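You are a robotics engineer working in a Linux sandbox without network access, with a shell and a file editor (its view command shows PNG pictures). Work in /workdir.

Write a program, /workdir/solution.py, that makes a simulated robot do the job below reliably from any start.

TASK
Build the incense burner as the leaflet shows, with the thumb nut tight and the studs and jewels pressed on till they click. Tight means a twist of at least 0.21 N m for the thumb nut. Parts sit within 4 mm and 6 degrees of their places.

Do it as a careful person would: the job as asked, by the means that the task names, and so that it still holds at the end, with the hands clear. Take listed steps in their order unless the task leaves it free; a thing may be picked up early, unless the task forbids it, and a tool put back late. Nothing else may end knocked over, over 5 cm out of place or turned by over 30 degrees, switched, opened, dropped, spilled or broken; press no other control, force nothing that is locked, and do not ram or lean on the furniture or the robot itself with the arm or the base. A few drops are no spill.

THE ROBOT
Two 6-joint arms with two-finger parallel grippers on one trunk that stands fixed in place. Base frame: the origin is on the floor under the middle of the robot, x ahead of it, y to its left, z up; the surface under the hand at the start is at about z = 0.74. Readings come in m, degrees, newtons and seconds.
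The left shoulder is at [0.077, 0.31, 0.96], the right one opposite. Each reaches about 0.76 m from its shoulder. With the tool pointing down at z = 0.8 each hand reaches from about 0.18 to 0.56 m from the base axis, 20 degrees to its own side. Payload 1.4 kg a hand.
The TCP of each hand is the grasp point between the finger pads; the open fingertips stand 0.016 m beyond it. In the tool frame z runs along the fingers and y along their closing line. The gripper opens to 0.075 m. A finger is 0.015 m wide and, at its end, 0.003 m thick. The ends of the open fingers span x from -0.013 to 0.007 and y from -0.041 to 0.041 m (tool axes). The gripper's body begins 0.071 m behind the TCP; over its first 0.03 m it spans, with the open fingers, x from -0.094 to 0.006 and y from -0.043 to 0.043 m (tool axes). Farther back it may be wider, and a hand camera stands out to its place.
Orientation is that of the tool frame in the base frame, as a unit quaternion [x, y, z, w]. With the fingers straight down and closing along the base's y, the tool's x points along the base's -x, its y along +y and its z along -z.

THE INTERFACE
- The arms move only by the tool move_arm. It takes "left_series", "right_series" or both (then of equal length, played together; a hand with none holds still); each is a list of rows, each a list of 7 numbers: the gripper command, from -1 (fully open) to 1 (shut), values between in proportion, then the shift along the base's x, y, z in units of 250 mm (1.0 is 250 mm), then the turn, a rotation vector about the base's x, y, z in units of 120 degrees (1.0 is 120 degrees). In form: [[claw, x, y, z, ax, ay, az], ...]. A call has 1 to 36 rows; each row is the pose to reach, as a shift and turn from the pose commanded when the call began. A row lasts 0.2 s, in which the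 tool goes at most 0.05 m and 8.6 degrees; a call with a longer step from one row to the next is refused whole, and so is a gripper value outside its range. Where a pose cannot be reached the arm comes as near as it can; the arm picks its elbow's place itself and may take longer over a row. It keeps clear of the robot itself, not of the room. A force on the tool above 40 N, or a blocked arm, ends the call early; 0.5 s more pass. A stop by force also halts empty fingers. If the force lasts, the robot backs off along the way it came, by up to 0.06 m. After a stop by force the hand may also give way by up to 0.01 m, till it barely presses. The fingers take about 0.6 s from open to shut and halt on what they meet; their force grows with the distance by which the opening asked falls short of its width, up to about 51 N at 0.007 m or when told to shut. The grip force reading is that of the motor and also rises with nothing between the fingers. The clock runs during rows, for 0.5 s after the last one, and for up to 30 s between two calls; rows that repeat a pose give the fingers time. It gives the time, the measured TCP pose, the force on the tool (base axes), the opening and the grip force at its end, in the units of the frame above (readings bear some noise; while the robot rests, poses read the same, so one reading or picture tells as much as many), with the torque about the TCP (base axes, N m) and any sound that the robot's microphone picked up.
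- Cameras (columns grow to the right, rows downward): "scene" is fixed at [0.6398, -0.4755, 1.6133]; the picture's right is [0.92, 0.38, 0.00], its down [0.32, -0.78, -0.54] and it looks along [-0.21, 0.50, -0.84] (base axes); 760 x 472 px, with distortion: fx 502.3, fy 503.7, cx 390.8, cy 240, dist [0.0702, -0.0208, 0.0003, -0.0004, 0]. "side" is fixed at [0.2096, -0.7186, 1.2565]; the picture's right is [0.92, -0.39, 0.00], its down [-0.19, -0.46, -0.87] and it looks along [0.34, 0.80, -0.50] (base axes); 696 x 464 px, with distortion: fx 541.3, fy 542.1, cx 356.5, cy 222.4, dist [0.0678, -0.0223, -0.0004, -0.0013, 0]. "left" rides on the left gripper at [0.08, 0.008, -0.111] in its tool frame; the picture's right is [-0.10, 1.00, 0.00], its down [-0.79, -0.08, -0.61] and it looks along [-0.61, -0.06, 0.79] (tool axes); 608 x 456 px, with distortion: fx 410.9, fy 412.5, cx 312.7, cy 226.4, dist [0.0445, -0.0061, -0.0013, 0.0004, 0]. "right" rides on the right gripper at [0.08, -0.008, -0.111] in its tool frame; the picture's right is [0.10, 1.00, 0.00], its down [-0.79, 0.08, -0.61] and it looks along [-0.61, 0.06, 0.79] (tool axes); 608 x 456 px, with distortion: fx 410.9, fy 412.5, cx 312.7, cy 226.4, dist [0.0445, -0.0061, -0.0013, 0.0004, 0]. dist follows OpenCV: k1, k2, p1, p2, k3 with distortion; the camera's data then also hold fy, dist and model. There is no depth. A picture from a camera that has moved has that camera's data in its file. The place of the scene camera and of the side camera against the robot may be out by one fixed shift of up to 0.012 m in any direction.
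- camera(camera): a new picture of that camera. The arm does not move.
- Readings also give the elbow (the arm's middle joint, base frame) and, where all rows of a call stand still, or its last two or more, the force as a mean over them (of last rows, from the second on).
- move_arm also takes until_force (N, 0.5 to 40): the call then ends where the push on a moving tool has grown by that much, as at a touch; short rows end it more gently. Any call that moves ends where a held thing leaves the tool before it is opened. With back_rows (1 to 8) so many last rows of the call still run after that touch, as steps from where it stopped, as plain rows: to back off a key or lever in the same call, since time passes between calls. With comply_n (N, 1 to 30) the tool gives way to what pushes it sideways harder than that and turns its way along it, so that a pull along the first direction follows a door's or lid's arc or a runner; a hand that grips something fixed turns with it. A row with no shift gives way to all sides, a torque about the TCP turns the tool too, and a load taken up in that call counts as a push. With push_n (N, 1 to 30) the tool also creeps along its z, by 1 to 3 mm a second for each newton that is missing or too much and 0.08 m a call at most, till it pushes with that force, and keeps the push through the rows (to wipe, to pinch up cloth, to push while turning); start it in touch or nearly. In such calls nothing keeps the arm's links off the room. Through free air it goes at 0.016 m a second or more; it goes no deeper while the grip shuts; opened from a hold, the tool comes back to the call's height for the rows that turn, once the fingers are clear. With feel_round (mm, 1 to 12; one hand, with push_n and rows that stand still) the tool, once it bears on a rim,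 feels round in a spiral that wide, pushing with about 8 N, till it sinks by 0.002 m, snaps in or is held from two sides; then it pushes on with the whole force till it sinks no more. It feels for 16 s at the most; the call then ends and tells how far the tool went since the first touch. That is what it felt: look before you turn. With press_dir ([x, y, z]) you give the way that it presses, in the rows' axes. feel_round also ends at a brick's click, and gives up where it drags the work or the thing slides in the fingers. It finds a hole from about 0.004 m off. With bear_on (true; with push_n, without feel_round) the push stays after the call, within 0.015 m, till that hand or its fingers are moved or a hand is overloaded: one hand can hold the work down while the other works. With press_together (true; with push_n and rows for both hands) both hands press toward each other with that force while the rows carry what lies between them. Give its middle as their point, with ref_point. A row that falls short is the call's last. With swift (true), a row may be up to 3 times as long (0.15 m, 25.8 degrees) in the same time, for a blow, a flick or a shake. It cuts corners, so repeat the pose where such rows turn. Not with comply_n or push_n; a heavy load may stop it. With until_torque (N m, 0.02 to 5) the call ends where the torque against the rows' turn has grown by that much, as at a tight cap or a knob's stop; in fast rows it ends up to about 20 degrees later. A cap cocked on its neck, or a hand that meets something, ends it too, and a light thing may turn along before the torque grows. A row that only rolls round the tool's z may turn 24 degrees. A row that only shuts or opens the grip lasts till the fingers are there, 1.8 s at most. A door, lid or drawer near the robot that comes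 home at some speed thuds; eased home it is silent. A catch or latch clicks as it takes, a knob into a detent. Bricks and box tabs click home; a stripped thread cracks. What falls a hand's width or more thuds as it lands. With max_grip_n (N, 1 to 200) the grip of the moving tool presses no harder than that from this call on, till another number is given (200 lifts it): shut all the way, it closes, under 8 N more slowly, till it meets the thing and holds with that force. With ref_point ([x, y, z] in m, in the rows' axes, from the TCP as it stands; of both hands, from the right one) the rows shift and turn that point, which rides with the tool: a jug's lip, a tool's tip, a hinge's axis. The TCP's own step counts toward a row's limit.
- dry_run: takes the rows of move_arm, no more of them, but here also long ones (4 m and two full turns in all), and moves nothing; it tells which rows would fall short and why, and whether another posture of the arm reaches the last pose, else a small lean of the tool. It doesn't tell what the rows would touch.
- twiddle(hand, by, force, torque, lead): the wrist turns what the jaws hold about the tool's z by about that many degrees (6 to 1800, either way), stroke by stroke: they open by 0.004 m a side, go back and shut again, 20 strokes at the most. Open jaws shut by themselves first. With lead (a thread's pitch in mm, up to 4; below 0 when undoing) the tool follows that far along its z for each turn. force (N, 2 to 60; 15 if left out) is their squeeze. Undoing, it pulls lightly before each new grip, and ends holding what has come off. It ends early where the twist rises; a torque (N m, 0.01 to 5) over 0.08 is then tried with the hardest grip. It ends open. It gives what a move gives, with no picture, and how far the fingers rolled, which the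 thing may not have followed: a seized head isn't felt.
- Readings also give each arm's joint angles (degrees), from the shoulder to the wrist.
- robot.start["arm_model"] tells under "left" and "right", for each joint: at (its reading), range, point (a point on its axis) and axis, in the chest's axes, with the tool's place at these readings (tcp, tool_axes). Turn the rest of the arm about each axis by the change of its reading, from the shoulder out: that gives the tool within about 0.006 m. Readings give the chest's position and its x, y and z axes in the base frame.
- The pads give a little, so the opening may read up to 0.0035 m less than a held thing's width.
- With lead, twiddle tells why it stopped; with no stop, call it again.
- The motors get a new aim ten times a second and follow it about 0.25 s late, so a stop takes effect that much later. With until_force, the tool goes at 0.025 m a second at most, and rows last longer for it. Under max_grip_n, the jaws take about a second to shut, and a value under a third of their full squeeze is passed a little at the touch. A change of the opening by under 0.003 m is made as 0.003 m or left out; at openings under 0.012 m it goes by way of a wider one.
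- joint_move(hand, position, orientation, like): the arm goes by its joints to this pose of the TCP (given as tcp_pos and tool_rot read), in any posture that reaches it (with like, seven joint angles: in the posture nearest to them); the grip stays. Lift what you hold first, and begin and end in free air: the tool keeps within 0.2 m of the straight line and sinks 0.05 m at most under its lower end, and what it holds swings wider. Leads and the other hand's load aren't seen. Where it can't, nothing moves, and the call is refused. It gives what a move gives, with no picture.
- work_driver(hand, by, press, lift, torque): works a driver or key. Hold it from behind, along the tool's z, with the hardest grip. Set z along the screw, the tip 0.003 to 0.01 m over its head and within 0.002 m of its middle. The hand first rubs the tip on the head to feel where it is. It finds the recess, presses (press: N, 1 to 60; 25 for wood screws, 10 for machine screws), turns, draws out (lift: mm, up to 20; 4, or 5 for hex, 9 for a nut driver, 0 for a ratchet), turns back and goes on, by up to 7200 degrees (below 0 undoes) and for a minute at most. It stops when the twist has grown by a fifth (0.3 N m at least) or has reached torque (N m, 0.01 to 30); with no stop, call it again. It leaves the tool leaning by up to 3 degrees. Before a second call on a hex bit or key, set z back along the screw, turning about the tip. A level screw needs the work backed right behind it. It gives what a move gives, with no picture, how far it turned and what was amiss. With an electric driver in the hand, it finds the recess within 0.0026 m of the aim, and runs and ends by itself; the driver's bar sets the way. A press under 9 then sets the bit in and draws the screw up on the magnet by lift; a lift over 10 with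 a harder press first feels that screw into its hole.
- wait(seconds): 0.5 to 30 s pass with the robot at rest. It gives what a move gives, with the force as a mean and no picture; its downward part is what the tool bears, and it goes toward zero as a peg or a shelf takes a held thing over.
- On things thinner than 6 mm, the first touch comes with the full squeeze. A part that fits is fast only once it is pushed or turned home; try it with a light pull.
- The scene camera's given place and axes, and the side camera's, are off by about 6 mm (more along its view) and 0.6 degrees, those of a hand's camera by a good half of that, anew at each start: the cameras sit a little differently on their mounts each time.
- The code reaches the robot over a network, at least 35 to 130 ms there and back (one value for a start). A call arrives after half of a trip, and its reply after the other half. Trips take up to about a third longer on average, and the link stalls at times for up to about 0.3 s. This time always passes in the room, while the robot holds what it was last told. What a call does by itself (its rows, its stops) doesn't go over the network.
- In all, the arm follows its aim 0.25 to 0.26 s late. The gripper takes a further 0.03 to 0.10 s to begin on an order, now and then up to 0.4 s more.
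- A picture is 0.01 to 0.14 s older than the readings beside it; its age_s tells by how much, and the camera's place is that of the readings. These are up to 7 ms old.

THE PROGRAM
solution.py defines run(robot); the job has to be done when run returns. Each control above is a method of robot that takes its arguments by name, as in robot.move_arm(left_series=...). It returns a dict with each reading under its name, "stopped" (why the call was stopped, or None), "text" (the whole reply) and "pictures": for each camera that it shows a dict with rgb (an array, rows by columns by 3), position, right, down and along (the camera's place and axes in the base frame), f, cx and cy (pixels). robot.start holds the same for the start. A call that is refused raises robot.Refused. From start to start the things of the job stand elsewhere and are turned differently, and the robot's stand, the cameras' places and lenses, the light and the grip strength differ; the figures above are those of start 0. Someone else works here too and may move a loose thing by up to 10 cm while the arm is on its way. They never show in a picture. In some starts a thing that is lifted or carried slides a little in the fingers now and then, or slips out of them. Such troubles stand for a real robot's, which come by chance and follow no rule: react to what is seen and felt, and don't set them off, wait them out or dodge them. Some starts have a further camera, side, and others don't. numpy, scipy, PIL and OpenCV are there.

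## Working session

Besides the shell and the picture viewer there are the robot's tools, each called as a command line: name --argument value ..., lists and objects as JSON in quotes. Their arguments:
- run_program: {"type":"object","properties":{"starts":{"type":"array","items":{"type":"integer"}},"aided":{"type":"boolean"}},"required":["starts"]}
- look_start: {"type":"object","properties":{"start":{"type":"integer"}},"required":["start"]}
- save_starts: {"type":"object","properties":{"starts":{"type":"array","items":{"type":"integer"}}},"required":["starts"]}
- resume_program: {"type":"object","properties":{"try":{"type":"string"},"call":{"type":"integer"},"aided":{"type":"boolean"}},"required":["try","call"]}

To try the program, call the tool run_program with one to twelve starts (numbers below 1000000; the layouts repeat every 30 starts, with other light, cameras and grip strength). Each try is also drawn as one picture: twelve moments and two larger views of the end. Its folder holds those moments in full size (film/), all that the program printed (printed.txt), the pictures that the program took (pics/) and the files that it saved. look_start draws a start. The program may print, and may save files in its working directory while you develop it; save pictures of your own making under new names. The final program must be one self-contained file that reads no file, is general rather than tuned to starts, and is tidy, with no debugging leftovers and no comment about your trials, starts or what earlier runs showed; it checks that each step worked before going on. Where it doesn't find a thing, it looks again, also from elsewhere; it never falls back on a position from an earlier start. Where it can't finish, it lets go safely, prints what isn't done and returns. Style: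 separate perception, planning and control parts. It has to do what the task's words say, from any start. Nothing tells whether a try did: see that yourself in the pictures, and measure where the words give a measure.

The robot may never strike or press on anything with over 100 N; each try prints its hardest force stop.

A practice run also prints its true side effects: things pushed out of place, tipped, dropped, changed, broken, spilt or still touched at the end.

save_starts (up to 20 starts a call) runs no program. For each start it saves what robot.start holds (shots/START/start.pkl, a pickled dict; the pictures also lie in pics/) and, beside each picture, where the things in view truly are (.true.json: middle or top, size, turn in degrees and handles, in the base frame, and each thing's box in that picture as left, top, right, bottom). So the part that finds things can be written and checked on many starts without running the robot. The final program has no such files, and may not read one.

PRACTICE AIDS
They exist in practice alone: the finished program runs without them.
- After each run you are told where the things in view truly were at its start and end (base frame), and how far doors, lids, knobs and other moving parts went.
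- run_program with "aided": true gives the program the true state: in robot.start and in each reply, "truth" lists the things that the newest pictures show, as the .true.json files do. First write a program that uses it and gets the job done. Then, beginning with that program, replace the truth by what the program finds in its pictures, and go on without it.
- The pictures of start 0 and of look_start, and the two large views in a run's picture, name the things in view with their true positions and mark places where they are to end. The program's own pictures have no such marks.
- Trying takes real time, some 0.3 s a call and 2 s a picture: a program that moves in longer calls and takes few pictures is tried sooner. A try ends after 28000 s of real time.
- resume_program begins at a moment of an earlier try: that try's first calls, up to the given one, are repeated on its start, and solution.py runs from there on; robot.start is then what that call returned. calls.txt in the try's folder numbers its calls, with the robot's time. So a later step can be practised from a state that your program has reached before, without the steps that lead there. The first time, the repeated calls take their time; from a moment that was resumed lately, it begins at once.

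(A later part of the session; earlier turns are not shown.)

```bash
cd /workdir && cat src/n_job.py
```

```text
# =============================================================================
# The job
# =============================================================================

ROD_TOP, THREAD_TOP = 143.5, 164


class Step:
    """A line of the leaflet: parts of one kind go to these places on another part. Lengths are millimetres."""

    def __init__(self, name, base, places, rise, gate, play, force=0, fitting=Fitting):
        self.name, self.base, self.places, self.fitting = name, base, places, fitting
        self.measures = rise * MM, gate * MM, play * MM, force

    def seats(self, world):
        return [Seat(self.name, world.named(self.base)[0], place, *self.measures) for place in self.places]


def on_rod(name, height, top=ROD_TOP, force=0, fitting=Fitting):
    return Step(name, 'foot', [at_mm(0, 0, height)], THREAD_TOP + 14 - height, top - height, 0.5, force, fitting)


CAPITAL, NUT = on_rod('capital', 119.7, ROD_TOP, 22), on_rod('nut', 151.7, THREAD_TOP, 22, ScrewFitting)
LEAFLET = [
    Step('stud', 'foot', [q @ STUD_SEAT for q in QUARTERS], 25, 9.9, 0.3, 32, StudFitting),
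    Step('jewel', 'foot', [q @ JEWEL_SEAT for q in QUARTERS], 22, 6.4, 0.3, 32, PressFitting),
    on_rod('band', 44), on_rod('bead', 54), on_rod('band', 86), on_rod('neck', 96), CAPITAL,
    on_rod('washer', 145.7, THREAD_TOP), NUT,
    Step('body', 'capital', [at_mm(0, 0, 10)], 50, 16, 1.2),
    Step('liner', 'body', [at_mm(0, 0, 56.3)], 58, 8, 5.5, fitting=Placing),
    Step('grate', 'liner', [at_mm(0, 0, 3.6)], 55, 25, 3.6, fitting=Placing),
    Step('lid', 'liner', [at_mm(0, 0, 28.4)], 30, 7.6, 2.2, fitting=Placing),
]


class Job:
    MOVES_PER_CHORE = 20
    MOST_REWORKS = 4
    MOST_ASIDE, MOST_ASKEW = 2.8 * MM, math.radians(2.7)

    def __init__(self, robot):
        self.skills = Skills(robot)
        self.world, self.planner = self.skills.world, self.skills.planner
        self.site, self.nut_tight, self.reworks = None, False, collections.Counter()
        self.latest, self.hemmed_in, self.doubted = None, set(), set()

    def picks(self, thing):
        return [pick for pick in self.planner.picks(thing) if pick.side in self.skills.free_sides()]

    def bring(self, side, seats):
        """Gets a held part into a hand that reaches one of the seats; gives that hand, the seat and the setting."""
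        skills, planner = self.skills, self.planner
        load = skills.loads[side]
        setting = cheapest(planner.setting(load.thing, side, load.grasp, seat).then(0, seat=seat) for seat in seats)
        if setting:
            return setting.then(0, side=side)
        meeting = cheapest(planner.meeting(load.thing, side, load.grasp, seat) for seat in seats[:4])
        if not meeting:
            return Option()
        skills.pass_over(side, meeting)
        load = skills.loads[OTHER[side]]
        return cheapest(planner.setting(load.thing, OTHER[side], load.grasp, seat).then(0, seat=seat, side=OTHER[side])
                        for seat in seats)

    def put_aside(self, side, seats=()):
        thing = self.skills.loads[side].thing
        keep_clear = [] if self.site is None else [Thing(self.world.foot.shape, self.site)]
        spots = self.planner.free_spots(thing, [side], keep_clear)
        setting = self.bring(side, seats) or self.bring(side, self.planner.table_seats(thing, spots))
        if not setting:
            self.world.fallen.add(thing.name)
            setting = self.bring(side, self.planner.makeshift_seats(thing, side, spots))
        if not setting:
            raise Setback(f'there is no room to put the {thing.name} down')
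        self.skills.lay_down(setting.side, setting)

    def move(self, option, what):
        if not option:
            raise Setback(f'the {what} cannot be taken')
        self.skills.pick(option.side, option.thing, option.grasp)
        if option.seat.base is None:
            self.put_aside(option.side, [option.seat])

    def clear_away(self, thing, keep_clear):
        planner, picks = self.planner, self.picks(thing)
        spots = planner.free_spots(thing, [cheapest(picks).side], [keep_clear], 3) if picks else []
        option = cheapest(planner.carry(picks, seat) for seat in planner.table_seats(thing, spots))
        if not option:
            self.hemmed_in.add(thing)
        self.move(option, thing.name)

    def make_room(self, thing):
        """Moves away whatever lies nearest to a part that no hand gets at."""
        self.hemmed_in.add(thing)
        nearest = min((t for t in self.world.things if t.parent is None and t.name in GRASPS and t not in self.hemmed_in),
                      key=lambda t: norm((t.middle - thing.middle)[:2]) - t.shape.size)
        if nearest is self.world.foot:
            self.place_foot()
        else:
            self.clear_away(nearest, Thing(nearest.shape, nearest.pose))

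    def place_foot(self, spins=None):
        """Stands the foot where both arms can work on it, once the parts that lie there are out of the way."""
        planner, foot = self.planner, self.world.foot
        site = planner.site(foot, self.hemmed_in)
        if not site:
            self.hemmed_in.clear()
            raise Setback('there is no room for the foot')
        self.site = site.pose
        for thing in site.in_the_way:
            self.clear_away(thing, Thing(foot.shape, site.pose))
        seat = Seat('foot', None, foot.shape.alike(site.pose, foot.pose), 2 * HOVER, spins=spins)
        self.move(planner.carry(self.picks(foot), seat), 'foot')

    def turn_foot(self, seats):
        foot = self.world.foot
        standing, spins = foot.local, []
        for spin in QUARTERS[1:]:
            foot.local = standing @ spin
            spins += [spin] if any(map(self.planner.reaches, seats)) else []
        foot.local = standing
        self.place_foot(spins)

    def fetch(self, name, seats):
        planner = self.planner
        things = [thing for thing in self.world.named(name) if self.world.is_loose(thing)]
        if not things:
            return self.skills.search(name, seats if name in self.world.fallen else ())
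        thing, picks = min(((thing, self.picks(thing)) for thing in things), key=lambda entry: cheapest(entry[1]).cost)
        option = cheapest(planner.straight(picks, seat) for seat in seats)
        if option.cost > 2 * STRAINED:
            option = planner.relay(thing, picks, seats[0]) or option or cheapest(picks).then(0, seat=seats[0])
        if option:
            return self.move(option, name)
        self.doubted ^= {name}
        if name not in self.doubted:
            return self.make_room(thing)
        self.skills.lose(thing)
        return self.skills.search(name)

    def advance(self, step, seats):
        """Makes the next move toward filling one of the seats."""
        skills = self.skills
        for side, load in list(skills.loads.items()):
            if load.thing.name != step.name:
                self.put_aside(side)
        if self.site is None or (step.base == 'foot' and norm((self.world.foot.pose - self.site)[:3, 3]) > 0.03):
            self.place_foot()
        handy = list(filter(self.planner.reaches, seats))
        if not handy and len(step.places) > 1:
            return self.turn_foot(seats)
        if not skills.loads:
            self.fetch(step.name, handy or seats)
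        for side in list(skills.loads):
            setting = self.bring(side, handy or seats)
            if not setting:
                return self.put_aside(side)
            self.latest = skills.loads[setting.side].thing
            step.fitting(skills, setting.side, setting.seat, setting).run()
        return None

    def occupant(self, seat):
        return next((thing for thing in self.world.named(seat.name)
                     if thing.parent is seat.base and norm(seat.error(thing)[:3]) < 15 * MM), None)

    def unclicked(self):
        return [thing for step in LEAFLET if issubclass(step.fitting, PressFitting) for thing in self.world.named(step.name)
                if thing.parent is self.world.foot and thing not in self.world.clicked]

    def rework(self, kind, seat):
        self.reworks[self.occupant(seat)] += 1
        kind(self.skills, self.occupant(seat), seat).run()

    def tighten(self, seat):
        Tightening(self.skills, self.occupant(seat), seat).run()
        self.nut_tight = True

    def sits_amiss(self, thing, seat):
        error = seat.error(thing)
        return norm(error[:3]) > self.MOST_ASIDE or norm(error[3:]) > self.MOST_ASKEW

    def chores(self):
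        """Yields what is still to be done, in the leaflet's order: words for it, a method and its arguments."""
        for step in LEAFLET:
            seats = step.seats(self.world)
            for seat, thing in zip(seats, map(self.occupant, seats)):
                if thing is not None and self.reworks[thing] < self.MOST_REWORKS:
                    if thing in self.unclicked():
                        yield f'press a {step.name} home', self.rework, (Pressing, seat)
                    elif thing is self.latest and step.base != 'foot' and self.sits_amiss(thing, seat):
                        yield f'set the {step.name} right', self.rework, (Lifting, seat)
            empty = [seat for seat in seats if self.occupant(seat) is None]
            if empty:
                yield f'fit {len(empty)} more {step.name}', self.advance, (step, empty)
            if step is NUT:
                if not self.nut_tight:
                    yield 'tighten the nut', self.tighten, seats
                seat, = CAPITAL.seats(self.world)
                capital = self.occupant(seat)
                if (abs(seat.error(capital)[5]) > self.MOST_ASKEW and self.world.riders(capital) == [capital]
                        and self.reworks[capital] < self.MOST_REWORKS):
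                    yield 'square up the capital', self.rework, (Squaring, seat)

    def build(self):
        """Works through the chores; after a setback it clears up and goes about the chore another way."""
        moves, trouble = collections.Counter(), None
        for words in iter(lambda: next(self.chores(), [None])[0], None):
            if moves[words] == self.MOVES_PER_CHORE:
                raise Setback(f'could not {words}: {trouble}')
            self.planner.unrest = 0.4 * moves[words]
            moves[words] += 1
            try:
                self.skills.recover()
                for _, method, arguments in itertools.islice(self.chores(), 1):
                    method(*arguments)
            except Setback as setback:
                trouble = setback

    def withdraw(self):
        """Puts down whatever is still held, and takes the hands clear of the work."""
        for _ in range(5):
            try:
                self.skills.recover()
                for side in list(self.skills.loads):
                    self.put_aside(side)
                for side in SIDES:
                    self.skills.park(side)
                return
            except Setback:
                self.planner.unrest += 0.4


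def run(robot):
    job = Job(robot)
    try:
        job.skills.survey()
        job.build()
        print('The incense burner is built.', *(f'One {thing.name} has not clicked.' for thing in job.unclicked()))
    except Setback as setback:
        print(f'The incense burner is not finished from this step of the leaflet on: {setback}.')
    job.withdraw()
```

```bash
cd /workdir && cat src/l_skills.py
```

```text
# =============================================================================
# Control: looking, picking, passing and laying down
# =============================================================================

# Postures of the left arm from which its camera sees its half of the table; the right arm's are their mirror images.
SURVEY_POSTURES = np.array([(-10, -15, 118, 77, 0, 0), (-23, -7, 111, 60, 0, 52), (0, 11, 92, 77, 0, 0),
                            (3, 23, 76, 66, 0, -27), (7, 2, 103, 60, 0, -53), (-8, 20, 81, 79, 0, -83),
                            (-36, 2, 102, 75, 0, -81)], float)


class Load:
    """What a hand holds, how, and at which reading of its gap."""

    def __init__(self, thing, grasp, gap):
        self.thing, self.gap, self.planned, self.tries = thing, gap, grasp, 0

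    @property
    def grasp(self):
        grasp = self.planned.spun(np.eye(4))
        grasp.tool = inverse(self.thing.local)
        return grasp


class Skills:
    def __init__(self, robot):
        self.world = World()
        self.arms = Arms(robot, self.world)
        self.planner = Planner(self.world, Room(self.world))
        self.loads = {}
        self.ways_out = {}  # for a hand that is at work: the way it came, where from, and with what gap
        self.lost_at, self.foot_astray = np.array([0.4, 0.0, TABLE_Z]), False

    def free_sides(self):
        return [side for side in SIDES if side not in self.loads]

    def go(self, side, joints):
        route = plan_route(self.planner.obstacles(side, other_joints=None), joints)
        if route is None:
            raise Setback(f'there is no clear way for the {side} arm')
        self.arms.follow(side, route)

    def go_to(self, side, pose):
        self.go(side, self.arms.joints_for(side, pose))

    def park(self, side):
        if joint_distance(self.world.hands[side].joints, PARKED) > 0.04:
            self.go(side, PARKED)

    def come_to(self, side, tool, lift, gap):
        """Goes to where the straight way to a pose begins."""
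        self.go_to(side, moved(tool, lift))
        self.ways_out[side] = unit(lift), moved(tool, lift), gap

    def back_off(self, side):
        arms, hand, (away, start, gap) = self.arms, self.world.hands[side], self.ways_out[side]
        if arms.push[side].any():
            arms.bear(side, np.zeros(3))
        if side not in self.loads and arms.gap_asked[side] != gap:
            arms.relax(side)
            arms.set_gap(side, gap)
        height = (start - hand.pose)[:3, 3] @ away
        if height > 5 * MM:
            straight = moved(hand.pose, away * height)
            joints = arms.joints_for(side, start if hand.joints_for(straight) is None else straight)
            arms.glide(side, tool_pose(side, joints), 2 + int(height / 0.015))
        del self.ways_out[side]

    def survey(self):
        world, arms = self.world, self.arms
        shots = {name: arms.picture(name, data) for name, data in arms.robot.start['pictures'].items()}
        for side in SIDES:
            first = shots.pop(side)
            arms.gap_asked[side] = 35 * MM
            arms.follow(side, [PARKED])
            second = arms.picture(side)
            world.add_camera(first, find_mount([(p, p.finger_gap) for p in (first, second)], first.mount))
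            arms.set_gap(side, 5 * MM)
        for name, picture in shots.items():
            world.add_camera(picture)
        self.scan('scene')
        for side, sign in SIDES.items():
            for posture in SURVEY_POSTURES:
                arms.follow(side, [posture * [sign, 1, 1, 1, sign, sign]])
                self.scan(side)
            arms.follow(side, [PARKED])
        if not world.named('foot'):
            self.search('foot')
        world.foot = world.named('foot')[0]

    def scan(self, name):
        picture = self.arms.picture(name)
        self.world.detect(picture)
        self.world.map_table(picture)
        self.planner.room = Room(self.world)
        return picture

    def view(self, point):
        """Brings a free hand's camera near a point; gives that hand, or None."""
        option = self.planner.viewpoint(point, self.free_sides())
        if not option:
            return None
        self.park(OTHER[option.side])
        self.arms.gap_asked[option.side] = FULL_GAP
        self.go_to(option.side, option.tool)
        return option.side

    def search(self, name, seats=()):
        """Looks from where something was last lost outward, until a part of this kind shows on the table or a seat."""
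        world = self.world
        points = [p for p in world.cells[6::14, 4::18].reshape(-1, 3) if self.planner.room.holds(p[0] - 0.05, p[1], -0.1)]
        points.sort(key=lambda p: norm(p - self.lost_at))
        for point in [self.lost_at] + [seat.pose[:3, 3] for seat in seats] + points:
            side = self.view(point)
            picture = side and self.scan(side)
            if any(world.is_loose(thing) and thing.evidence > 2 for thing in world.named(name)):
                return
            if picture and seats and world.track_foot(picture) and any(world.shows_on(picture, seat) for seat in seats):
                return
        raise Setback(f'no further {name} is to be seen')

    def inspect(self, side, thing):
        """Makes sure that a part which was let go on the work is there, if need be from other sides."""
        for attempt in range(3):
            if side is not None and self.world.track(self.confirm(side, self.world.foot), thing):
                return
            self.planner.unrest += attempt
            side = self.view(thing.middle) if attempt < 2 else None
        self.world.fallen.add(thing.name)
        self.lose(thing)
        raise Setback(f'the {thing.name} is not on its seat')

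    def look(self, side, *things):
        picture = self.arms.picture(side)
        return [self.world.track(picture, thing) for thing in things]

    def lose(self, thing):
        self.lost_at = np.append(thing.middle[:2], TABLE_Z)
        if thing is self.world.foot:
            self.world.lay(thing, thing.pose, 5, 5)
            self.foot_astray = True
        else:
            for each in self.world.riders(thing):
                self.world.forget(each)

    def find_foot(self):
        """Looks for the foot from above with each hand in turn, and with the fixed cameras."""
        world = self.world
        fixed = [name for name in world.cameras if name not in SIDES]
        for side, turn in itertools.product(SIDES, (0, 25, -25)):
            self.park(OTHER[side])
            if side not in self.loads:
                self.arms.gap_asked[side] = 5 * MM if turn else FULL_GAP
            toward = np.clip(heading(world.foot.middle - arm_base(side)), -50, 50)
            self.go(side, PARKED + [toward, 0, 0, 0, 0, turn])
            if any(world.find_foot(self.arms.picture(name)) for name in [side] + fixed):
                self.foot_astray = False
                return
        raise Setback('the foot is not to be seen')

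    def confirm(self, side, thing):
        """Makes sure that a thing is where it should be; if not, books what the pictures show instead."""
        world, picture = self.world, self.arms.picture(side)
        if thing is world.foot:
            overview = None if world.track_foot(picture) else self.arms.picture('scene')
            if overview is None or world.track_foot(overview):
                return picture
            self.foot_astray = not world.find_foot(overview)
        else:
            if world.is_loose(thing):
                world.track(picture, world.foot)
            if world.track(picture, thing):
                return picture
            if world.is_loose(thing):
                self.lose(thing)
                world.detect(picture)
        raise Setback(f'the {thing.name} is not where it was')

    def close_on(self, side, thing, grasp, lift):
        """Brings the open fingers round a thing and shuts them; if the gap is wrong, once more higher or lower."""
        world, arms, hand, away = self.world, self.arms, self.world.hands[side], unit(lift)
        loose = world.is_loose(thing)
        arms.gap_asked[side] = grasp.opened(14 * MM)
        self.come_to(side, thing.pose @ grasp.tool, lift, arms.gap_asked[side])
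        picture = self.confirm(side, thing)
        if loose and is_tilted(thing.pose) and world.lies_otherwise(picture, thing):
            raise Setback(f'the {thing.name} lies another way round')
        arms.nudge(side, moved(thing.pose @ grasp.tool, away * 10 * MM))
        self.confirm(side, thing)
        arms.settle(side, moved(thing.pose @ grasp.tool, away * 10 * MM), away, 3 * MM, 8 * MM)
        for _ in range(2):
            arms.settle(side, thing.pose @ grasp.tool, away, 1.8 * MM, 1 * MM)
            if norm((thing.pose @ grasp.tool - hand.pose)[:3, 3]) > 5 * MM:
                break
            arms.set_gap(side, FULL_GAP if grasp.inside else 0.0)
            excess = hand.gap - grasp.width
            if abs(excess) < 4 * MM and hand.gap > 1.2 * MM:
                return
            if not loose or grasp.inside:
                break
            self.open_up(side)
            thing.local = moved(thing.local, UP * math.copysign(2.5 * MM, excess))
        if loose:
            world.lay(thing, thing.pose, 4, 20)
        raise Setback(f'the {thing.name} is not in the fingers')

    def take(self, side, thing, grasp, lift):
        hand = self.world.hands[side]
        self.close_on(side, thing, grasp, lift)
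        self.world.seize(thing, hand, grasp.tool)
        self.loads[side] = Load(thing, grasp, hand.gap)

    def pick(self, side, thing, grasp):
        self.park(OTHER[side])
        self.take(side, thing, grasp, along_pads(thing.pose @ grasp.tool, UP) * pick_rise(thing))
        self.look(side, thing)
        self.back_off(side)
        self.look(side, thing)

    def press(self, side, thing, seat):
        """Presses a part ever harder until it clicks, and then opens the fingers while they still bear on it."""
        arms = self.arms
        with contextlib.suppress(Setback):
            for force in np.linspace(14, seat.force, 5):
                if thing not in self.world.clicked:
                    arms.bear(side, seat.push(force), moved(arms.aim[side], -seat.away * MM))
        self.world.touched(side)
        arms.bear(side, seat.push(4))
        if thing in self.world.clicked:
            self.open_up(side)

    def open_up(self, side):
        self.arms.set_gap(side, self.ways_out[side][2])

    def let_go(self, side, onto):
        self.world.belief.attach(self.loads.pop(side).thing, onto)

    def pass_over(self, side, meeting):
        load, taker = self.loads[side], OTHER[side]
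        thing = load.thing
        self.go_to(side, meeting.giving)
        self.look(side, thing)
        self.take(taker, thing, meeting.grasp, thing.pose[:3, :3] @ meeting.grasp.away * HOVER)
        away = thing.pose[:3, :3] @ load.planned.away
        self.ways_out[side] = away, moved(self.world.hands[side].pose, away * HOVER), load.planned.opened(6 * MM)
        del self.loads[side], self.ways_out[taker]
        self.back_off(side)
        self.look(taker, thing)
        self.park(side)

    def lay_down(self, side, setting):
        load = self.loads[side]
        self.park(OTHER[side])
        self.come_to(side, setting.tool, setting.lift, load.grasp.opened(10 * MM))
        goal = setting.tool @ load.thing.local
        self.look(side, load.thing)
        for height in (4 * MM, -3 * MM):
            self.arms.nudge(side, moved(goal @ load.grasp.tool, UP * height))
        self.let_go(side, None)
        self.world.lay(load.thing, load.thing.pose, 3, 3)
        self.back_off(side)
        self.confirm(side, load.thing)

    def recover(self):
        """After a setback: books what has slipped out of the fingers, and brings the hands into free air."""
        for side, load in list(self.loads.items()):
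            if load.thing in self.world.clicked:
                self.let_go(side, self.world.foot)
            elif abs(self.world.hands[side].gap - load.gap) > min(0.6 * load.gap, 5 * MM):
                del self.loads[side]
                self.world.fallen.add(load.thing.name)
                self.lose(load.thing)
        for side in list(self.ways_out):
            self.back_off(side)
        if self.foot_astray:
            self.find_foot()
```

```bash
cd /workdir && cat src/h_world.py
```

```text
def behind_balls(eye, points, balls):
    """Which points are hidden from the eye by any of the balls."""
    sight, centres = points - eye, balls[:, :3] - eye
    length = np.linalg.norm(sight, axis=1, keepdims=True)
    along = (sight / length) @ centres.T
    return (((centres ** 2).sum(1) - along ** 2 < balls[:, 3] ** 2) & (along > 0) & (along < length)).any(1)


def sliding(shift_mm, turn_deg):
    """Covariance of a thing that may slide and turn on a level support."""
    return np.diag(spread([shift_mm, shift_mm, 0], [0, 0, turn_deg]) ** 2)


class World:
    """The arms, the cameras, the things and the table, as far as the pictures have shown them."""

    CELL = 0.01
    MODEL_ERROR = np.diag(spread(0.25, 0.15) ** 2)
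    JOINT_PLAY = np.diag(np.radians([0.05, 0.03, 0.03, 0.08, 0.15, 0.15]) ** 2)
    JOINT_DRIFT = np.eye(6) * math.radians(0.12) ** 2
    LEAST_MERIT = 0.45

    def __init__(self):
        self.belief = Belief()
        self.hands = {side: Hand(side) for side in SIDES}
        for hand in self.hands.values():
            self.belief.add(hand.parent, np.diag(spread([8, 8, 3.5], 0.6) ** 2))
            self.belief.add(hand, np.diag(np.radians([0.3, 0.5, 0.5, 2.9, 1.7, 2.5]) ** 2))
        self.cameras, self.candidates, self.things = {}, [], []
        self.foot, self.fallen, self.clicked = None, set(), set()
        axes = [np.arange(low, high, self.CELL) for low, high in WORK_AREA.T]
        self.cells = np.stack(np.meshgrid(*axes, [TABLE_Z], indexing='ij'), -1)[:, :, 0]
        self.seen_bare = np.zeros(self.cells.shape[:2], int)

    def read_arm(self, side, joints, gap):
        hand = self.hands[side]
        travel = np.abs(joints - hand.joints).max()
        hand.gap = gap
        hand.read(joints)
        self.belief.loosen(hand, min(1.0, travel / 0.3) * self.JOINT_PLAY + min(1.0, travel / 40) * self.JOINT_DRIFT)
        self.belief.loosen(hand.parent, min(1.0, travel / 40) * np.diag(spread(0.6, 0) ** 2))

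    def touched(self, side):
        """Allows for what a touch on the work does to the arm's joints, the foot and the square parts on it."""
        self.belief.loosen(self.hands[side], 6 * self.JOINT_PLAY + self.JOINT_DRIFT)
        for thing in self.landmarks():
            self.belief.loosen(thing, sliding(0.7 if thing is self.foot else 0.25, 0.7))

    def hear(self, sound):
        """Books a click, or the pop with which it comes undone, for the stud or jewel that is nearest to a hand."""
        parts = [thing for thing in self.named('stud') + self.named('jewel')
                 if thing.parent is not None and (thing in self.clicked) == (sound == 'pop')]
        parts.sort(key=lambda thing: min(norm(thing.middle - hand.pose[:3, 3]) for hand in self.hands.values()))
        self.clicked ^= set(parts[:1])

    def add_camera(self, picture, mount=None):
        if mount is None:
            frame, sigmas = Frame(None, picture.nominal), spread(8, 0.6)
        else:
            frame, sigmas = Frame(self.hands[picture.name], mount), spread(0.15, 0.03)
        self.cameras[picture.name] = self.belief.add(frame, np.diag(sigmas ** 2))

    def named(self, name):
        return [thing for thing in self.things if thing.name == name]

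    def is_loose(self, thing):
        return thing.parent is None and thing is not self.foot

    def riders(self, frame):
        return [thing for thing in self.things if thing.rides_on(frame)]

    def landmarks(self):
        """The foot, and those parts on it that show how it stands."""
        return [thing for thing in self.riders(self.foot) if thing.shape.period]

    def missing(self):
        return [name for name, count in COUNTS.items() if len(self.named(name)) < count]

    def _other_arms(self, picture):
        return np.concatenate([hand.balls() for side, hand in self.hands.items() if side != picture.name])

    def _outline_source(self, picture, shape, others):
        """A function from a pose in the camera's frame to those edges of the shape that are in sight."""
        camera, balls = self.cameras[picture.name].pose, self._other_arms(picture) + [0, 0, 0, 1.2 * MM]
        eye = camera[:3, 3]

        def outline_at(pose):
            model = shape.outline(inverse(pose)[:3, 3])
            points = apply(camera @ pose, model[0])
            seen = picture.shows(apply(pose, model[0])) & ~behind_balls(eye, points, balls)
            lifted = points + unit(eye - points) * 1.5 * MM
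            for other in others:
                near = seen & behind_balls(eye, eye + 2 * (points - eye), np.append(other.middle, other.shape.size)[None])
                if near.any():
                    to_other = inverse(other.pose)
                    seen[near] = ~other.shape.hides(apply(to_other, eye), apply(to_other, lifted[near]))
            return [column[seen] for column in model]
        return outline_at

    def fit(self, picture, thing, slack=0.0):
        """Fits a thing's outline near its expected pose; `slack` is a covariance that widens the search."""
        self.belief.loosen(thing, slack)
        expected, covariance = self.belief.expect(thing, self.cameras[picture.name])
        self.belief.loosen(thing, -slack)
        if picture.shows(apply(expected, thing.shape.cloud)).sum() < 4:
            return None
        others = [other for other in self.things if other is not thing]
        return fit_outline(picture, self._outline_source(picture, thing.shape, others), expected,
                           covariance + self.MODEL_ERROR)

    def accept(self, picture, thing, fit):
        soften = np.linalg.inv(np.eye(6) + fit.information @ self.MODEL_ERROR / 4)
        pose = thing.shape.alike(fit.pose, inverse(self.cameras[picture.name].pose) @ thing.pose)
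        self.belief.observe(thing, self.cameras[picture.name], pose, soften @ fit.information, soften @ fit.pull)

    def _upset(self, thing):
        """How a thing might have been displaced by chance: slid in the fingers, or pushed on its support."""
        if isinstance(thing.parent, Hand):
            slide = np.append(thing.parent.pose[2, :3] * [3 * MM, 0, 3 * MM], np.zeros(3))
            return np.outer(slide, slide) + self.slack(thing, spread([1, 0.3, 1], [2, 8, 2]))
        return lying_spread(thing.shape, thing.pose, 5, 6) if thing.parent is None else None

    def track(self, picture, thing):
        """Updates a thing from a picture; tells whether it was seen about where it should be."""
        fit, upset = self.fit(picture, thing), self._upset(thing)
        merit = fit.merit if fit else 0.0
        if merit < 0.7 and upset is not None:
            wider = self.fit(picture, thing, upset)
            if wider and wider.merit > max(merit, self.LEAST_MERIT - 0.05) + 0.09 + 3 / wider.count:
                fit, merit = wider, wider.merit
                self.belief.loosen(thing, upset)
        if merit > self.LEAST_MERIT:
            self.accept(picture, thing, fit)
        return merit > self.LEAST_MERIT

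    def track_foot(self, picture):
        return any([self.track(picture, thing) for thing in self.landmarks()])

    def rests_at(self, thing, base, plane):
        """Takes in that a thing's origin lies in the xy plane of a pose on another thing."""
        self.belief.observe(thing, base, plane, np.pad(np.outer(plane[:3, 2], plane[:3, 2]), (0, 3)) / (0.2 * MM) ** 2)

    def table_view(self, picture):
        camera = self.cameras[picture.name].pose
        blocked = np.zeros((picture.height, picture.width), np.uint8)
        for *centre, radius in carried(inverse(camera), self._other_arms(picture)):
            if centre[2] > 0.6 * norm(centre):
                pixel = picture.project(np.array(centre))
                cv2.circle(blocked, (int(pixel[0]), int(pixel[1])), int(picture.focal[0] * radius / centre[2] + 3), 1, -1)
        return TableView(picture, camera, blocked > 0)

    def tilts(self, name):
        return USUAL_TILTS.get(name, (0,)) + (FALLEN_TILTS.get(name, ()) if name in self.fallen else ())

    def _examine(self, picture, view, shape, proposed, through):
        """Fits a proposal's outline, that of a tilted part in its likeliest lies; gives the score and the fit."""
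        camera, best = self.cameras[picture.name], (0.0, None)
        lies = view.likely_lies(shape, self.tilts(shape.name), through) if is_tilted(proposed) else [(1, proposed, through)]
        for rating, rest, ray in lies:
            trial = Thing(shape, moved(rest, view.places(shape, rest, ray)))
            self.belief.add(trial, lying_spread(shape, rest, 100, 15 if shape.size < 0.02 else 7))
            pose, covariance = self.belief.expect(trial, camera)
            self.belief.remove(trial)
            information = np.linalg.inv(covariance + self.MODEL_ERROR)
            information[:3, :3] += (np.eye(3) - np.outer(ray, ray)) / (shape.radius / 9 + 1 * MM) ** 2
            others = [other for other in self.things if norm(other.middle - trial.middle) > 0.8 * other.shape.size + 0.01]
            fit = fit_outline(picture, self._outline_source(picture, shape, others), pose, np.linalg.inv(information), 2)
            if fit is not None:
                score = fit.merit * rating ** 2 * math.sqrt(view.colour_score(shape, view.camera @ fit.pose))
                best = max(best, (score, fit), key=lambda entry: entry[0])
        return best

    def lies_otherwise(self, picture, thing):
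        """Whether a near picture shows a tilted part turned otherwise than was thought; if so, that is booked."""
        view, shape = self.table_view(picture), thing.shape
        ray = unit(apply(inverse(view.camera) @ thing.pose, shape.bulk.mean(0)))
        score, fit = self._examine(picture, view, shape, thing.pose, ray)
        turned = score > self.LEAST_MERIT and angle_between((view.camera @ fit.pose)[:3, 2], thing.pose[:3, 2]) > 20
        if turned:
            self.lay(thing, view.camera @ fit.pose, 10, 20)
            self.accept(picture, thing, fit)
        return turned

    def _enter(self, picture, shape, score, fit):
        """Books a recognised part, as a known one if one lies there."""
        camera = self.cameras[picture.name]
        pose, look = camera.pose @ fit.pose, picture.focal[0] * shape.radius / norm(fit.pose[:3, 3])
        for thing in self.candidates:
            if thing.shape is shape and self.is_loose(thing):
                expected, covariance = self.belief.expect(thing, camera)
                away = twist_between(expected, shape.alike(fit.pose, expected))
                if norm(away[:3]) < 3 * math.sqrt(np.trace(covariance[:3, :3])) + shape.radius + 5 * MM:
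                    break
        else:
            thing = self.belief.add(Thing(shape, pose), lying_spread(shape, pose, 50, 20))
            self.candidates.append(thing)
            away, covariance = np.zeros(6), 0
        agrees = away @ np.linalg.solve(covariance + np.diag(spread(1.5, 2) ** 2), away) < 25
        if not thing.evidence or (not agrees and look > 0.7 * thing.closest_look):
            self.lay(thing, pose, 50, 20)
            agrees = True
        if agrees:
            self.accept(picture, thing, fit)
        thing.evidence += score ** 3 * min(look, 25)
        thing.closest_look = max(thing.closest_look, look)

    def lay(self, thing, pose, shift_mm, turn_deg):
        """Takes a thing to lie on the table, in the resting pose that is nearest to `pose`."""
        shape, tilt = thing.shape, angle_between(pose[:3, 2], UP)
        tilt = min(USUAL_TILTS.get(shape.name, (0,)) + FALLEN_TILTS.get(shape.name, ()), key=lambda t: abs(t - tilt))
        rest = resting(shape, tilt, heading(pose[:3, 0] if tilt in (0, 180) else pose[:3, 2]))
        rest = shape.alike(moved(rest, apply(pose, shape.centre) * [1, 1, 0]), pose)
        self.belief.reset(thing, None, rest, lying_spread(shape, rest, shift_mm, turn_deg))

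    def seize(self, thing, hand, tool):
        """Takes a thing to be held: the pads centre it and square it up. `tool` is the grasp in its frame."""
        self.belief.attach(thing, hand)
        pad = shift(*PAD)
        squared = np.array([0, 1, 0, 1, 0, 1])
        error = twist_between(pad, thing.local @ tool @ pad) * squared
        pose = pad @ inverse(twisted(pad, error)) @ thing.local
        self.belief.loosen(thing, self.slack(thing, spread([0.4, 5, 0.4], [6, 1.2, 6])))
        to_pad = lever(PAD - thing.local[:3, 3])
        self.belief.observe(thing, hand, pose, to_pad.T @ np.diag(squared / spread(0.2, 1) ** 2) @ to_pad)

    @staticmethod
    def slack(thing, sigmas):
        """Covariance of a held thing that may shift and turn about the pads."""
        from_pad = lever(thing.local[:3, 3] - PAD)
        return from_pad @ np.diag(sigmas ** 2) @ from_pad.T

    def _choose_things(self):
        """Keeps the best-attested candidates that neither overlap nor exceed the kit's counts."""
        self.things = []
        for thing in sorted(self.candidates, key=lambda t: (self.is_loose(t), -t.evidence)):
            overlaps = self.is_loose(thing) and any(
                other.parent is None and norm((other.middle - thing.middle)[:2])
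                < 0.7 * (min(other.shape.high[:2]) + min(thing.shape.high[:2])) for other in self.things)
            if not overlaps and len(self.named(thing.name)) < COUNTS[thing.name]:
                self.things.append(thing)

    def forget(self, thing):
        self.candidates.remove(thing)
        self.belief.remove(thing)
        self._choose_things()

    def drop_vanished(self, view):
        """Forgets loose things in whose place the picture shows bare table."""
        for thing in list(filter(self.is_loose, self.candidates)):
            _, covariance = self.belief.expect(thing, self.cameras[view.picture.name])
            certain = np.trace(covariance[:3, :3]) < (0.7 * thing.shape.radius) ** 2
            if certain and view.bare((apply(thing.pose, thing.shape.cloud) * 3 + thing.middle) / 4).mean() > 0.9:
                self.forget(thing)

    def detect(self, picture):
        """Finds the parts that lie on the table; a kind that has fallen may lie any way up."""
        known = [thing for thing in self.things if not self.is_loose(thing)
                 or (thing.evidence > 5 and thing.shape.size > 0.03 and self.track(picture, thing))]
        view, camera = self.table_view(picture), self.cameras[picture.name]
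        unexplained = view.open.copy()
        for thing in known:
            if apply(inverse(view.camera), thing.middle)[2] > thing.shape.size:
                view.cover(thing.shape, thing.pose)
        proposals = [(shape, rest, ray) for name, shape in SHAPES.items() for tilt in self.tilts(name)
                     for rest, ray in view.proposals(shape, tilt, COUNTS[name] + 2)
                     if sum(not self.is_loose(t) for t in self.named(name)) < COUNTS[name]]
        while proposals:
            poses = [moved(rest, view.places(shape, rest, ray)) for shape, rest, ray in proposals]
            colours = np.array([view.colour_score(p[0], pose) for p, pose in zip(proposals, poses)])
            first = np.argmax((colours > 0.35) * (colours + 4 * np.array([p[0].radius for p in proposals])))
            if colours[first] <= 0.35:
                break
            shape, _, ray = proposals[first]
            cone = 0.7 * shape.radius / norm(poses[first][:3, 3] - view.camera[:3, 3])
            rivals = [i for i, p in enumerate(proposals) if norm(p[2] - ray) < cone and colours[i] > 0.72 * colours[first]]
            (score, fit), shape = max(((self._examine(picture, view, *proposals[i]), proposals[i][0]) for i in rivals),
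                                      key=lambda entry: entry[0][0])
            proposals = [p for i, p in enumerate(proposals) if i not in rivals and colours[i] > 0.2]
            if score > self.LEAST_MERIT:
                view.cover(shape, view.camera @ fit.pose)
                self._enter(picture, shape, score, fit)
                self._choose_things()
                view.camera = camera.pose
        view.open = unexplained
        self.drop_vanished(view)

    def shows_on(self, picture, seat):
        """Whether a picture shows a part on a seat that was thought empty; if so, that is booked."""
        thing = Thing(SHAPES[seat.name], seat.local)
        thing.parent = seat.base
        self.candidates.append(self.belief.add(thing, np.diag(spread(1, [0.5, 0.5, 2]) ** 2)))
        fit = self.fit(picture, thing)
        if fit and fit.count > 50 and fit.merit > 0.57:
            self.accept(picture, thing, fit)
            self._choose_things()
        else:
            self.forget(thing)
        return thing in self.things

    def find_foot(self, picture):
        """Looks round its last place for the foot, which may bear parts by now; tells whether it was found."""
        foot, view, last = self.foot, self.table_view(picture), self.foot.pose
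        found = []
        for rest, ray in view.proposals(foot.shape, 0, 3):
            foot.local = foot.shape.alike(moved(rest, view.places(foot.shape, rest, ray)), last)
            fit = self.fit(picture, foot, sliding(10, 7)) if norm((foot.pose - last)[:3, 3]) < 0.2 else None
            if fit and fit.merit > 0.55 and fit.count > 100 and view.colour_score(foot.shape, view.camera @ fit.pose) > 0.3:
                found.append((fit, foot.pose))
        foot.local = last
        if found:
            fit, pose = max(found, key=lambda entry: entry[0].merit)
            self.lay(foot, pose, 12, 7)
            self.accept(picture, foot, fit)
        return bool(found)

    def map_table(self, picture):
        self.seen_bare += self.table_view(picture).bare(self.cells)

    def table_top(self):
        """Which cells were seen bare or with a part on them."""
        top = self.seen_bare > 0
        for thing in self.things:
            top |= (np.linalg.norm(self.cells[..., :2] - thing.middle[:2], axis=-1) < thing.shape.radius) & (thing.evidence > 4)
        return top
```

```bash
cd /workdir && cat dev/lg.sh; N=60 W=200 dev/lg.sh 029_start155 245 275
```

```text
#!/bin/bash
# lg.sh run from to [exclude regex]
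awk -v a=$2 -v b=$3 'match($0,/^\[[0-9]+\]/){n=substr($0,2,RLENGTH-2)+0} n>=a&&n<=b' /workdir/runs/$1/log.txt | grep -v "allow a turn\|~~\|\^^" | grep -v "${4:-zzzz}" | tr -s ' ' | sed 's/\[ /[/g;s/ \]/]/g;s/\. / /g;s/\.\]/]/g' | cut -c1-${W:-170} | head -${N:-70}
[245] sink stud AT [0.3 -1 -0.6 -0.6 -0.6 0] F [0.6, 0.4, -0.3]
[246] lean [-0 -0 -3] F [0.5, 0.6, 1.7]
[247] lean [-0 -0 -7] F [0.8, -0.8, 4.0]
[248] fit right foot n173 sup 0.69 surprise 0.8 [-0.1 -1.6 -1.7 -0.1 0.2 -0.2]
[248] fit right foot n172 sup 0.68 surprise 0.7 [-0.1 -1.6 -1.6 -0.1 0.2 -0.2]
[248] fit right stud n84 sup 0.74 surprise 1.4 [-0.1 0 -0.1 -0.8 0.4 -0]
[248] look stud AT [1 -0.3 -3.4 -0 0.6 0] F [0.8, -0.8, 4.0]
[249] lean [-0 -0 -14] F [0.3, 0.9, 13.2]
[250] TEXT move_arm None ['heard: snap']
[250] lean [-0 -0 -18.5] F [0.0, 1.8, 15.6]
[251] lean [-0 -0 -4] F [-0.5, 1.5, 0.2]
[252] gap r 21.8 -> 22.2 0.1
[253] lean [0 0 0] F [0.3, 1.7, 0.9]
[255] fit right foot n200 sup 0.70 surprise 0.9 [0.9 1 1.8 0.2 -0.1 -0]
[255] fit right foot n200 sup 0.70 surprise 0.9 [0.9 1 1.8 0.2 -0.1 -0]
[255] fit right stud n125 sup 0.70 surprise 2.9 [0.1 0.5 1.1 -0.4 0.2 0]
[255] ## DONE stud [-0.2 0.3 0.8 0.1 0.4 0] clicked cpu 69
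[255] ## move stud right cost 7.5 tilt -5 [629 -76 749] to [320 24 760] passes
[259] fit right foot None
[259] fit right foot None
[259] fit right stud None
[259] fit right stud None
[259] fit right strip None
[259] fit right strip None
[259] fit right capital None
[259] fit right capital None
[259] fit right lid None
[259] fit right lid None
[259] fit right body n98 sup 0.48 surprise 2.6 [1.5 0.4 -3.7 -0.8 -0.5 0]
[259] fit right body n101 sup 0.46 surprise 2.0 [1.8 -0 -4 -0.7 -0.3 0.7]
[259] fit right liner None
[259] fit right liner None
[259] fit right neck None
[259] fit right neck None
[259] ## SETBACK the stud is not where it was
[259] ## search stud
[263] fit left strip None
[263] fit left strip None
[263] fit left capital None
[263] fit left capital None
[263] fit left lid None
[263] fit left lid None
[263] fit left body n213 sup 0.67 surprise 1.2 [-3 1.1 0.2 0 0.2 -0.4]
[263] fit left body n213 sup 0.68 surprise 0.6 [-3 1.2 0.3 -0 0.2 -0.3]
[263] fit left liner n102 sup 0.60 surprise 0.6 [0.1 0.1 -0.3 0 0.1 0.1]
[263] fit left liner n72 sup 0.64 surprise 1.9 [-4.1 -2.7 -0.2 0.1 -0.1 9.3]
[263] fit left neck None
[263] fit left neck None
[263] ## move stud right cost 7.2 tilt -5 [628 -76 749] to [319 23 760] passes
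[267] fit right foot None
[267] fit right foot None
[267] fit right stud None
[267] fit right stud None
[267] fit right strip None
[267] fit right strip None
[267] fit right capital None
[267] fit right capital None
[267] fit right lid None
[267] fit right lid None
[267] fit right body n94 sup 0.50 surprise 1.8 [1.4 -0.4 -2.1 -0.3 0.3 -0.2]
```

```bash
cd /workdir && python dev/v.py 3 029s155:259,263,294 && N=40 W=200 dev/lg.sh 029_start156 270 325 "fit " 
```

```text
[270] lean [-0 -0 -3] F [0.3, 1.0, 1.0]
[271] lean [-0 -0 -7] F [-0.5, 0.5, 5.9]
[272] look stud AT [0.4 -0.3 -3 -0 0.1 0] F [-0.5, 0.5, 5.9]
[273] lean [-0 -0 -14] F [-0.4, 0.9, 11.3]
[274] TEXT move_arm None ['heard: snap']
[274] lean [-0 -0 -18.5] F [1.0, 2.0, 14.8]
[275] lean [-0 -0 -4] F [-0.9, -1.0, 0.9]
[276] gap r 21.8 -> 22.1 0.1
[277] lean [0 0 0] F [-0.7, 0.8, -0.9]
[279] ## DONE stud [0.3 0.2 0.3 0.4 0 0] clicked cpu 78
[279] ## search stud
[282] ## move stud right cost 7.2 tilt 0 [689 -198 749] to [321 119 760] passes
[285] ## SETBACK the stud is not where it was
[285] ## search stud
[290] ## move stud right cost 8.2 tilt 0 [687 -198 749] to [321 119 760] passes
[293] ## SETBACK the stud is not where it was
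[293] ## search stud
[300] ## move stud right cost 8.1 tilt -10 [688 -198 749] to [321 119 760] passes
[304] nudge r [-13.3 -3.1 23] -> [-2.4 -0.8 -1.5 0.2 -0.1 -0.1] F [-2.1, -0.3, 1.7]
[305] ## SETBACK the stud is not where it was
[306] ## search stud
[309] ## move stud right cost 7.7 tilt -10 [689 -198 749] to [321 119 760] passes
[313] nudge r [-12.1 -1.8 22.9] -> [-0.8 -0.2 1.8 0.2 -0.4 0.3] F [-2.1, -1.0, 0.6]
[314] ## SETBACK the stud is not where it was
[315] ## search stud
[318] ## move stud right cost 8.9 tilt -5 [678 -200 749] to [321 119 760] passes
[321] ## SETBACK the stud is not where it was
[321] ## SKIP
[321] ## move jewel right cost 0.5 tilt 10 [474 -253 746] to [380 28 771] 
[324] nudge r [-0.5 -2 21.4] -> [2.1 -0.6 5.6 0.2 -0.5 -0.1] F [-4.3, -1.1, 0.7]
```

View /workdir/dev/v.png

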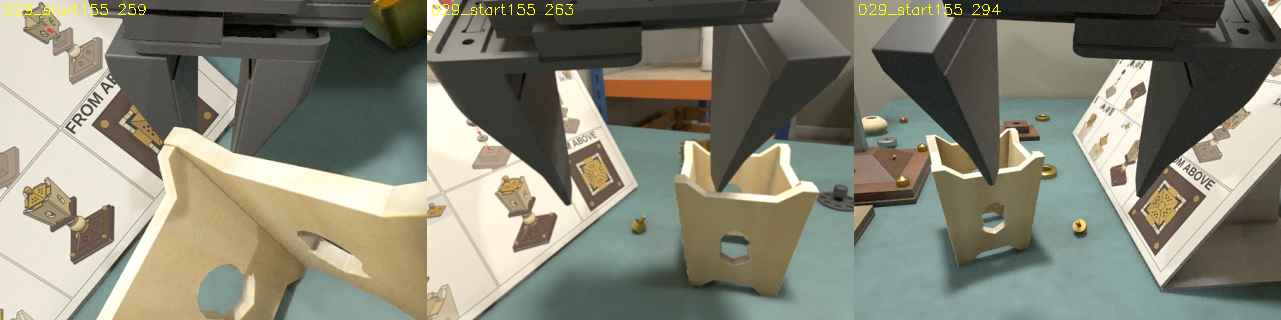

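```bash
cd /workdir && python dev/v.py 3 029s156:282,285,293,303,305,314 && cat src/i_routes.py | head -90
```

```text
# =============================================================================
# Planning: clearance and routes
# =============================================================================

PARKED = np.array([0.0, -15, 117.5, 77.5, 0, 0])


class Room:
    """The table's edges, the walls beside it and the leaflet on it, from where bare table was seen."""

    LEAFLET_WIDTH, LEAFLET_TOP, LEAFLET_LEAN = 0.40, 1.03, math.radians(28)

    def __init__(self, world):
        bare = cv2.morphologyEx(world.table_top().astype(np.uint8), cv2.MORPH_OPEN, np.ones((3, 3), np.uint8))
        xs, ys = world.cells[:, 0, 0], world.cells[0, :, 1]
        self.near = xs[np.argmax(bare.sum(1) > 25)]
        columns = np.flatnonzero(bare.sum(0) > 6)
        self.right, self.left = (ys[columns[0]], ys[columns[-1]]) if len(columns) else (-0.35, 0.45)
        far = np.maximum((bare * xs[:, None]).max(0), 0.64)
        width = round(self.LEAFLET_WIDTH / world.CELL)
        starts = [i for i in range(len(ys) - width) if self.right <= ys[i] <= self.left - self.LEAFLET_WIDTH]
        fronts = np.array([np.percentile(far[i:i + width], 90) for i in starts] or [0.64])
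        self.front = fronts.min()
        blocked = ys[starts][fronts < self.front + 0.015] if starts else np.array([-1.0, 1.0])
        self.leaflet = blocked.min(), blocked.max() + self.LEAFLET_WIDTH

    def holds(self, x, y, radius):
        """Whether something that wide has room on the table there."""
        return self.near + radius < x < self.front - radius and self.right + radius < y < self.left - radius

    def distance(self, points):
        x, y, z = points.T
        sides = np.minimum(y - min(self.right - 0.05, -0.40), max(self.left + 0.02, 0.46) - y)
        leaflet = np.maximum.reduce([
            (self.front - x) * math.cos(self.LEAFLET_LEAN) + (z - TABLE_Z) * math.sin(self.LEAFLET_LEAN),
            self.leaflet[0] - y, y - self.leaflet[1], z - self.LEAFLET_TOP])
        return np.minimum.reduce([sides, leaflet, body_distance(points)])


def ball_gaps(balls, others):
    """For each ball, its distance to the nearest of the others."""
    a, b = balls[:, :3], others[:, :3]
    squares = (a * a).sum(1)[:, None] + (b * b).sum(1) - 2 * a @ b.T
    return (np.sqrt(np.maximum(squares, 0)) - others[:, 3]).min(1) - balls[:, 3]


def cloud_balls(shape, pose):
    return np.column_stack([apply(pose, shape.cloud), np.zeros(len(shape.cloud))])


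class Obstacles:
    """What one arm has to keep clear of, with the other arm where it is or at the joints given."""

    def __init__(self, world, room, side, but=(), other_joints=None):
        self.hand, self.room = world.hands[side], room
        self.other_arm = world.hands[OTHER[side]].balls(other_joints)
        self.other_arm[FINGERS:, 3] += ARM_GUARD
        self.things = [(inverse(thing.pose), thing.shape, thing.middle) for thing in world.things
                       if thing not in but and not thing.rides_on(self.hand)]
        self.load = np.concatenate([np.zeros((0, 4))] + [
            cloud_balls(thing.shape, inverse(self.hand.pose) @ thing.pose) for thing in world.riders(self.hand)])

    def gaps(self, balls):
        """For the balls of an arm, fingers first: the distance to the nearest obstacle other than the table top."""
        centres, radii = balls[:, :3], balls[:, 3]
        distance = self.room.distance(centres)
        for to_local, shape, middle in self.things:
            near = ((centres - middle) ** 2).sum(1) < (shape.size + radii + 0.04) ** 2
            if near.any():
                distance[near] = np.minimum(distance[near], shape.distance(apply(to_local, centres[near])))
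        gaps = np.minimum(distance - radii, ball_gaps(balls, self.other_arm))
        limbs = slice(FINGERS, len(self.other_arm))
        gaps[limbs] = np.minimum(gaps[limbs], ball_gaps(balls[limbs], self.other_arm[:FINGERS]) - ARM_GUARD)
        return gaps

    def clearance(self, joints):
        balls = np.concatenate([self.hand.balls(joints), carried(self.hand.pose_at(joints), self.load)])
        return min(self.gaps(balls).min(), (balls[:, 2] - balls[:, 3]).min() - TABLE_Z,
                   2 * body_room(self.hand.side, joints, self.hand.gap))


def joint_distance(a, b):
    """Roughly how far the hand's parts move between two postures."""
    return norm(np.radians(b - a) * [0.45, 0.45, 0.4, 0.24, 0.17, 0.13])


def way_into_the_open(obstacles, joints):
    """Short steps, each the one that gains most room, by which an arm gets out of a tight place."""
    way = [joints]
    while len(way) < 6 and obstacles.clearance(way[-1]) < 0.04:
```

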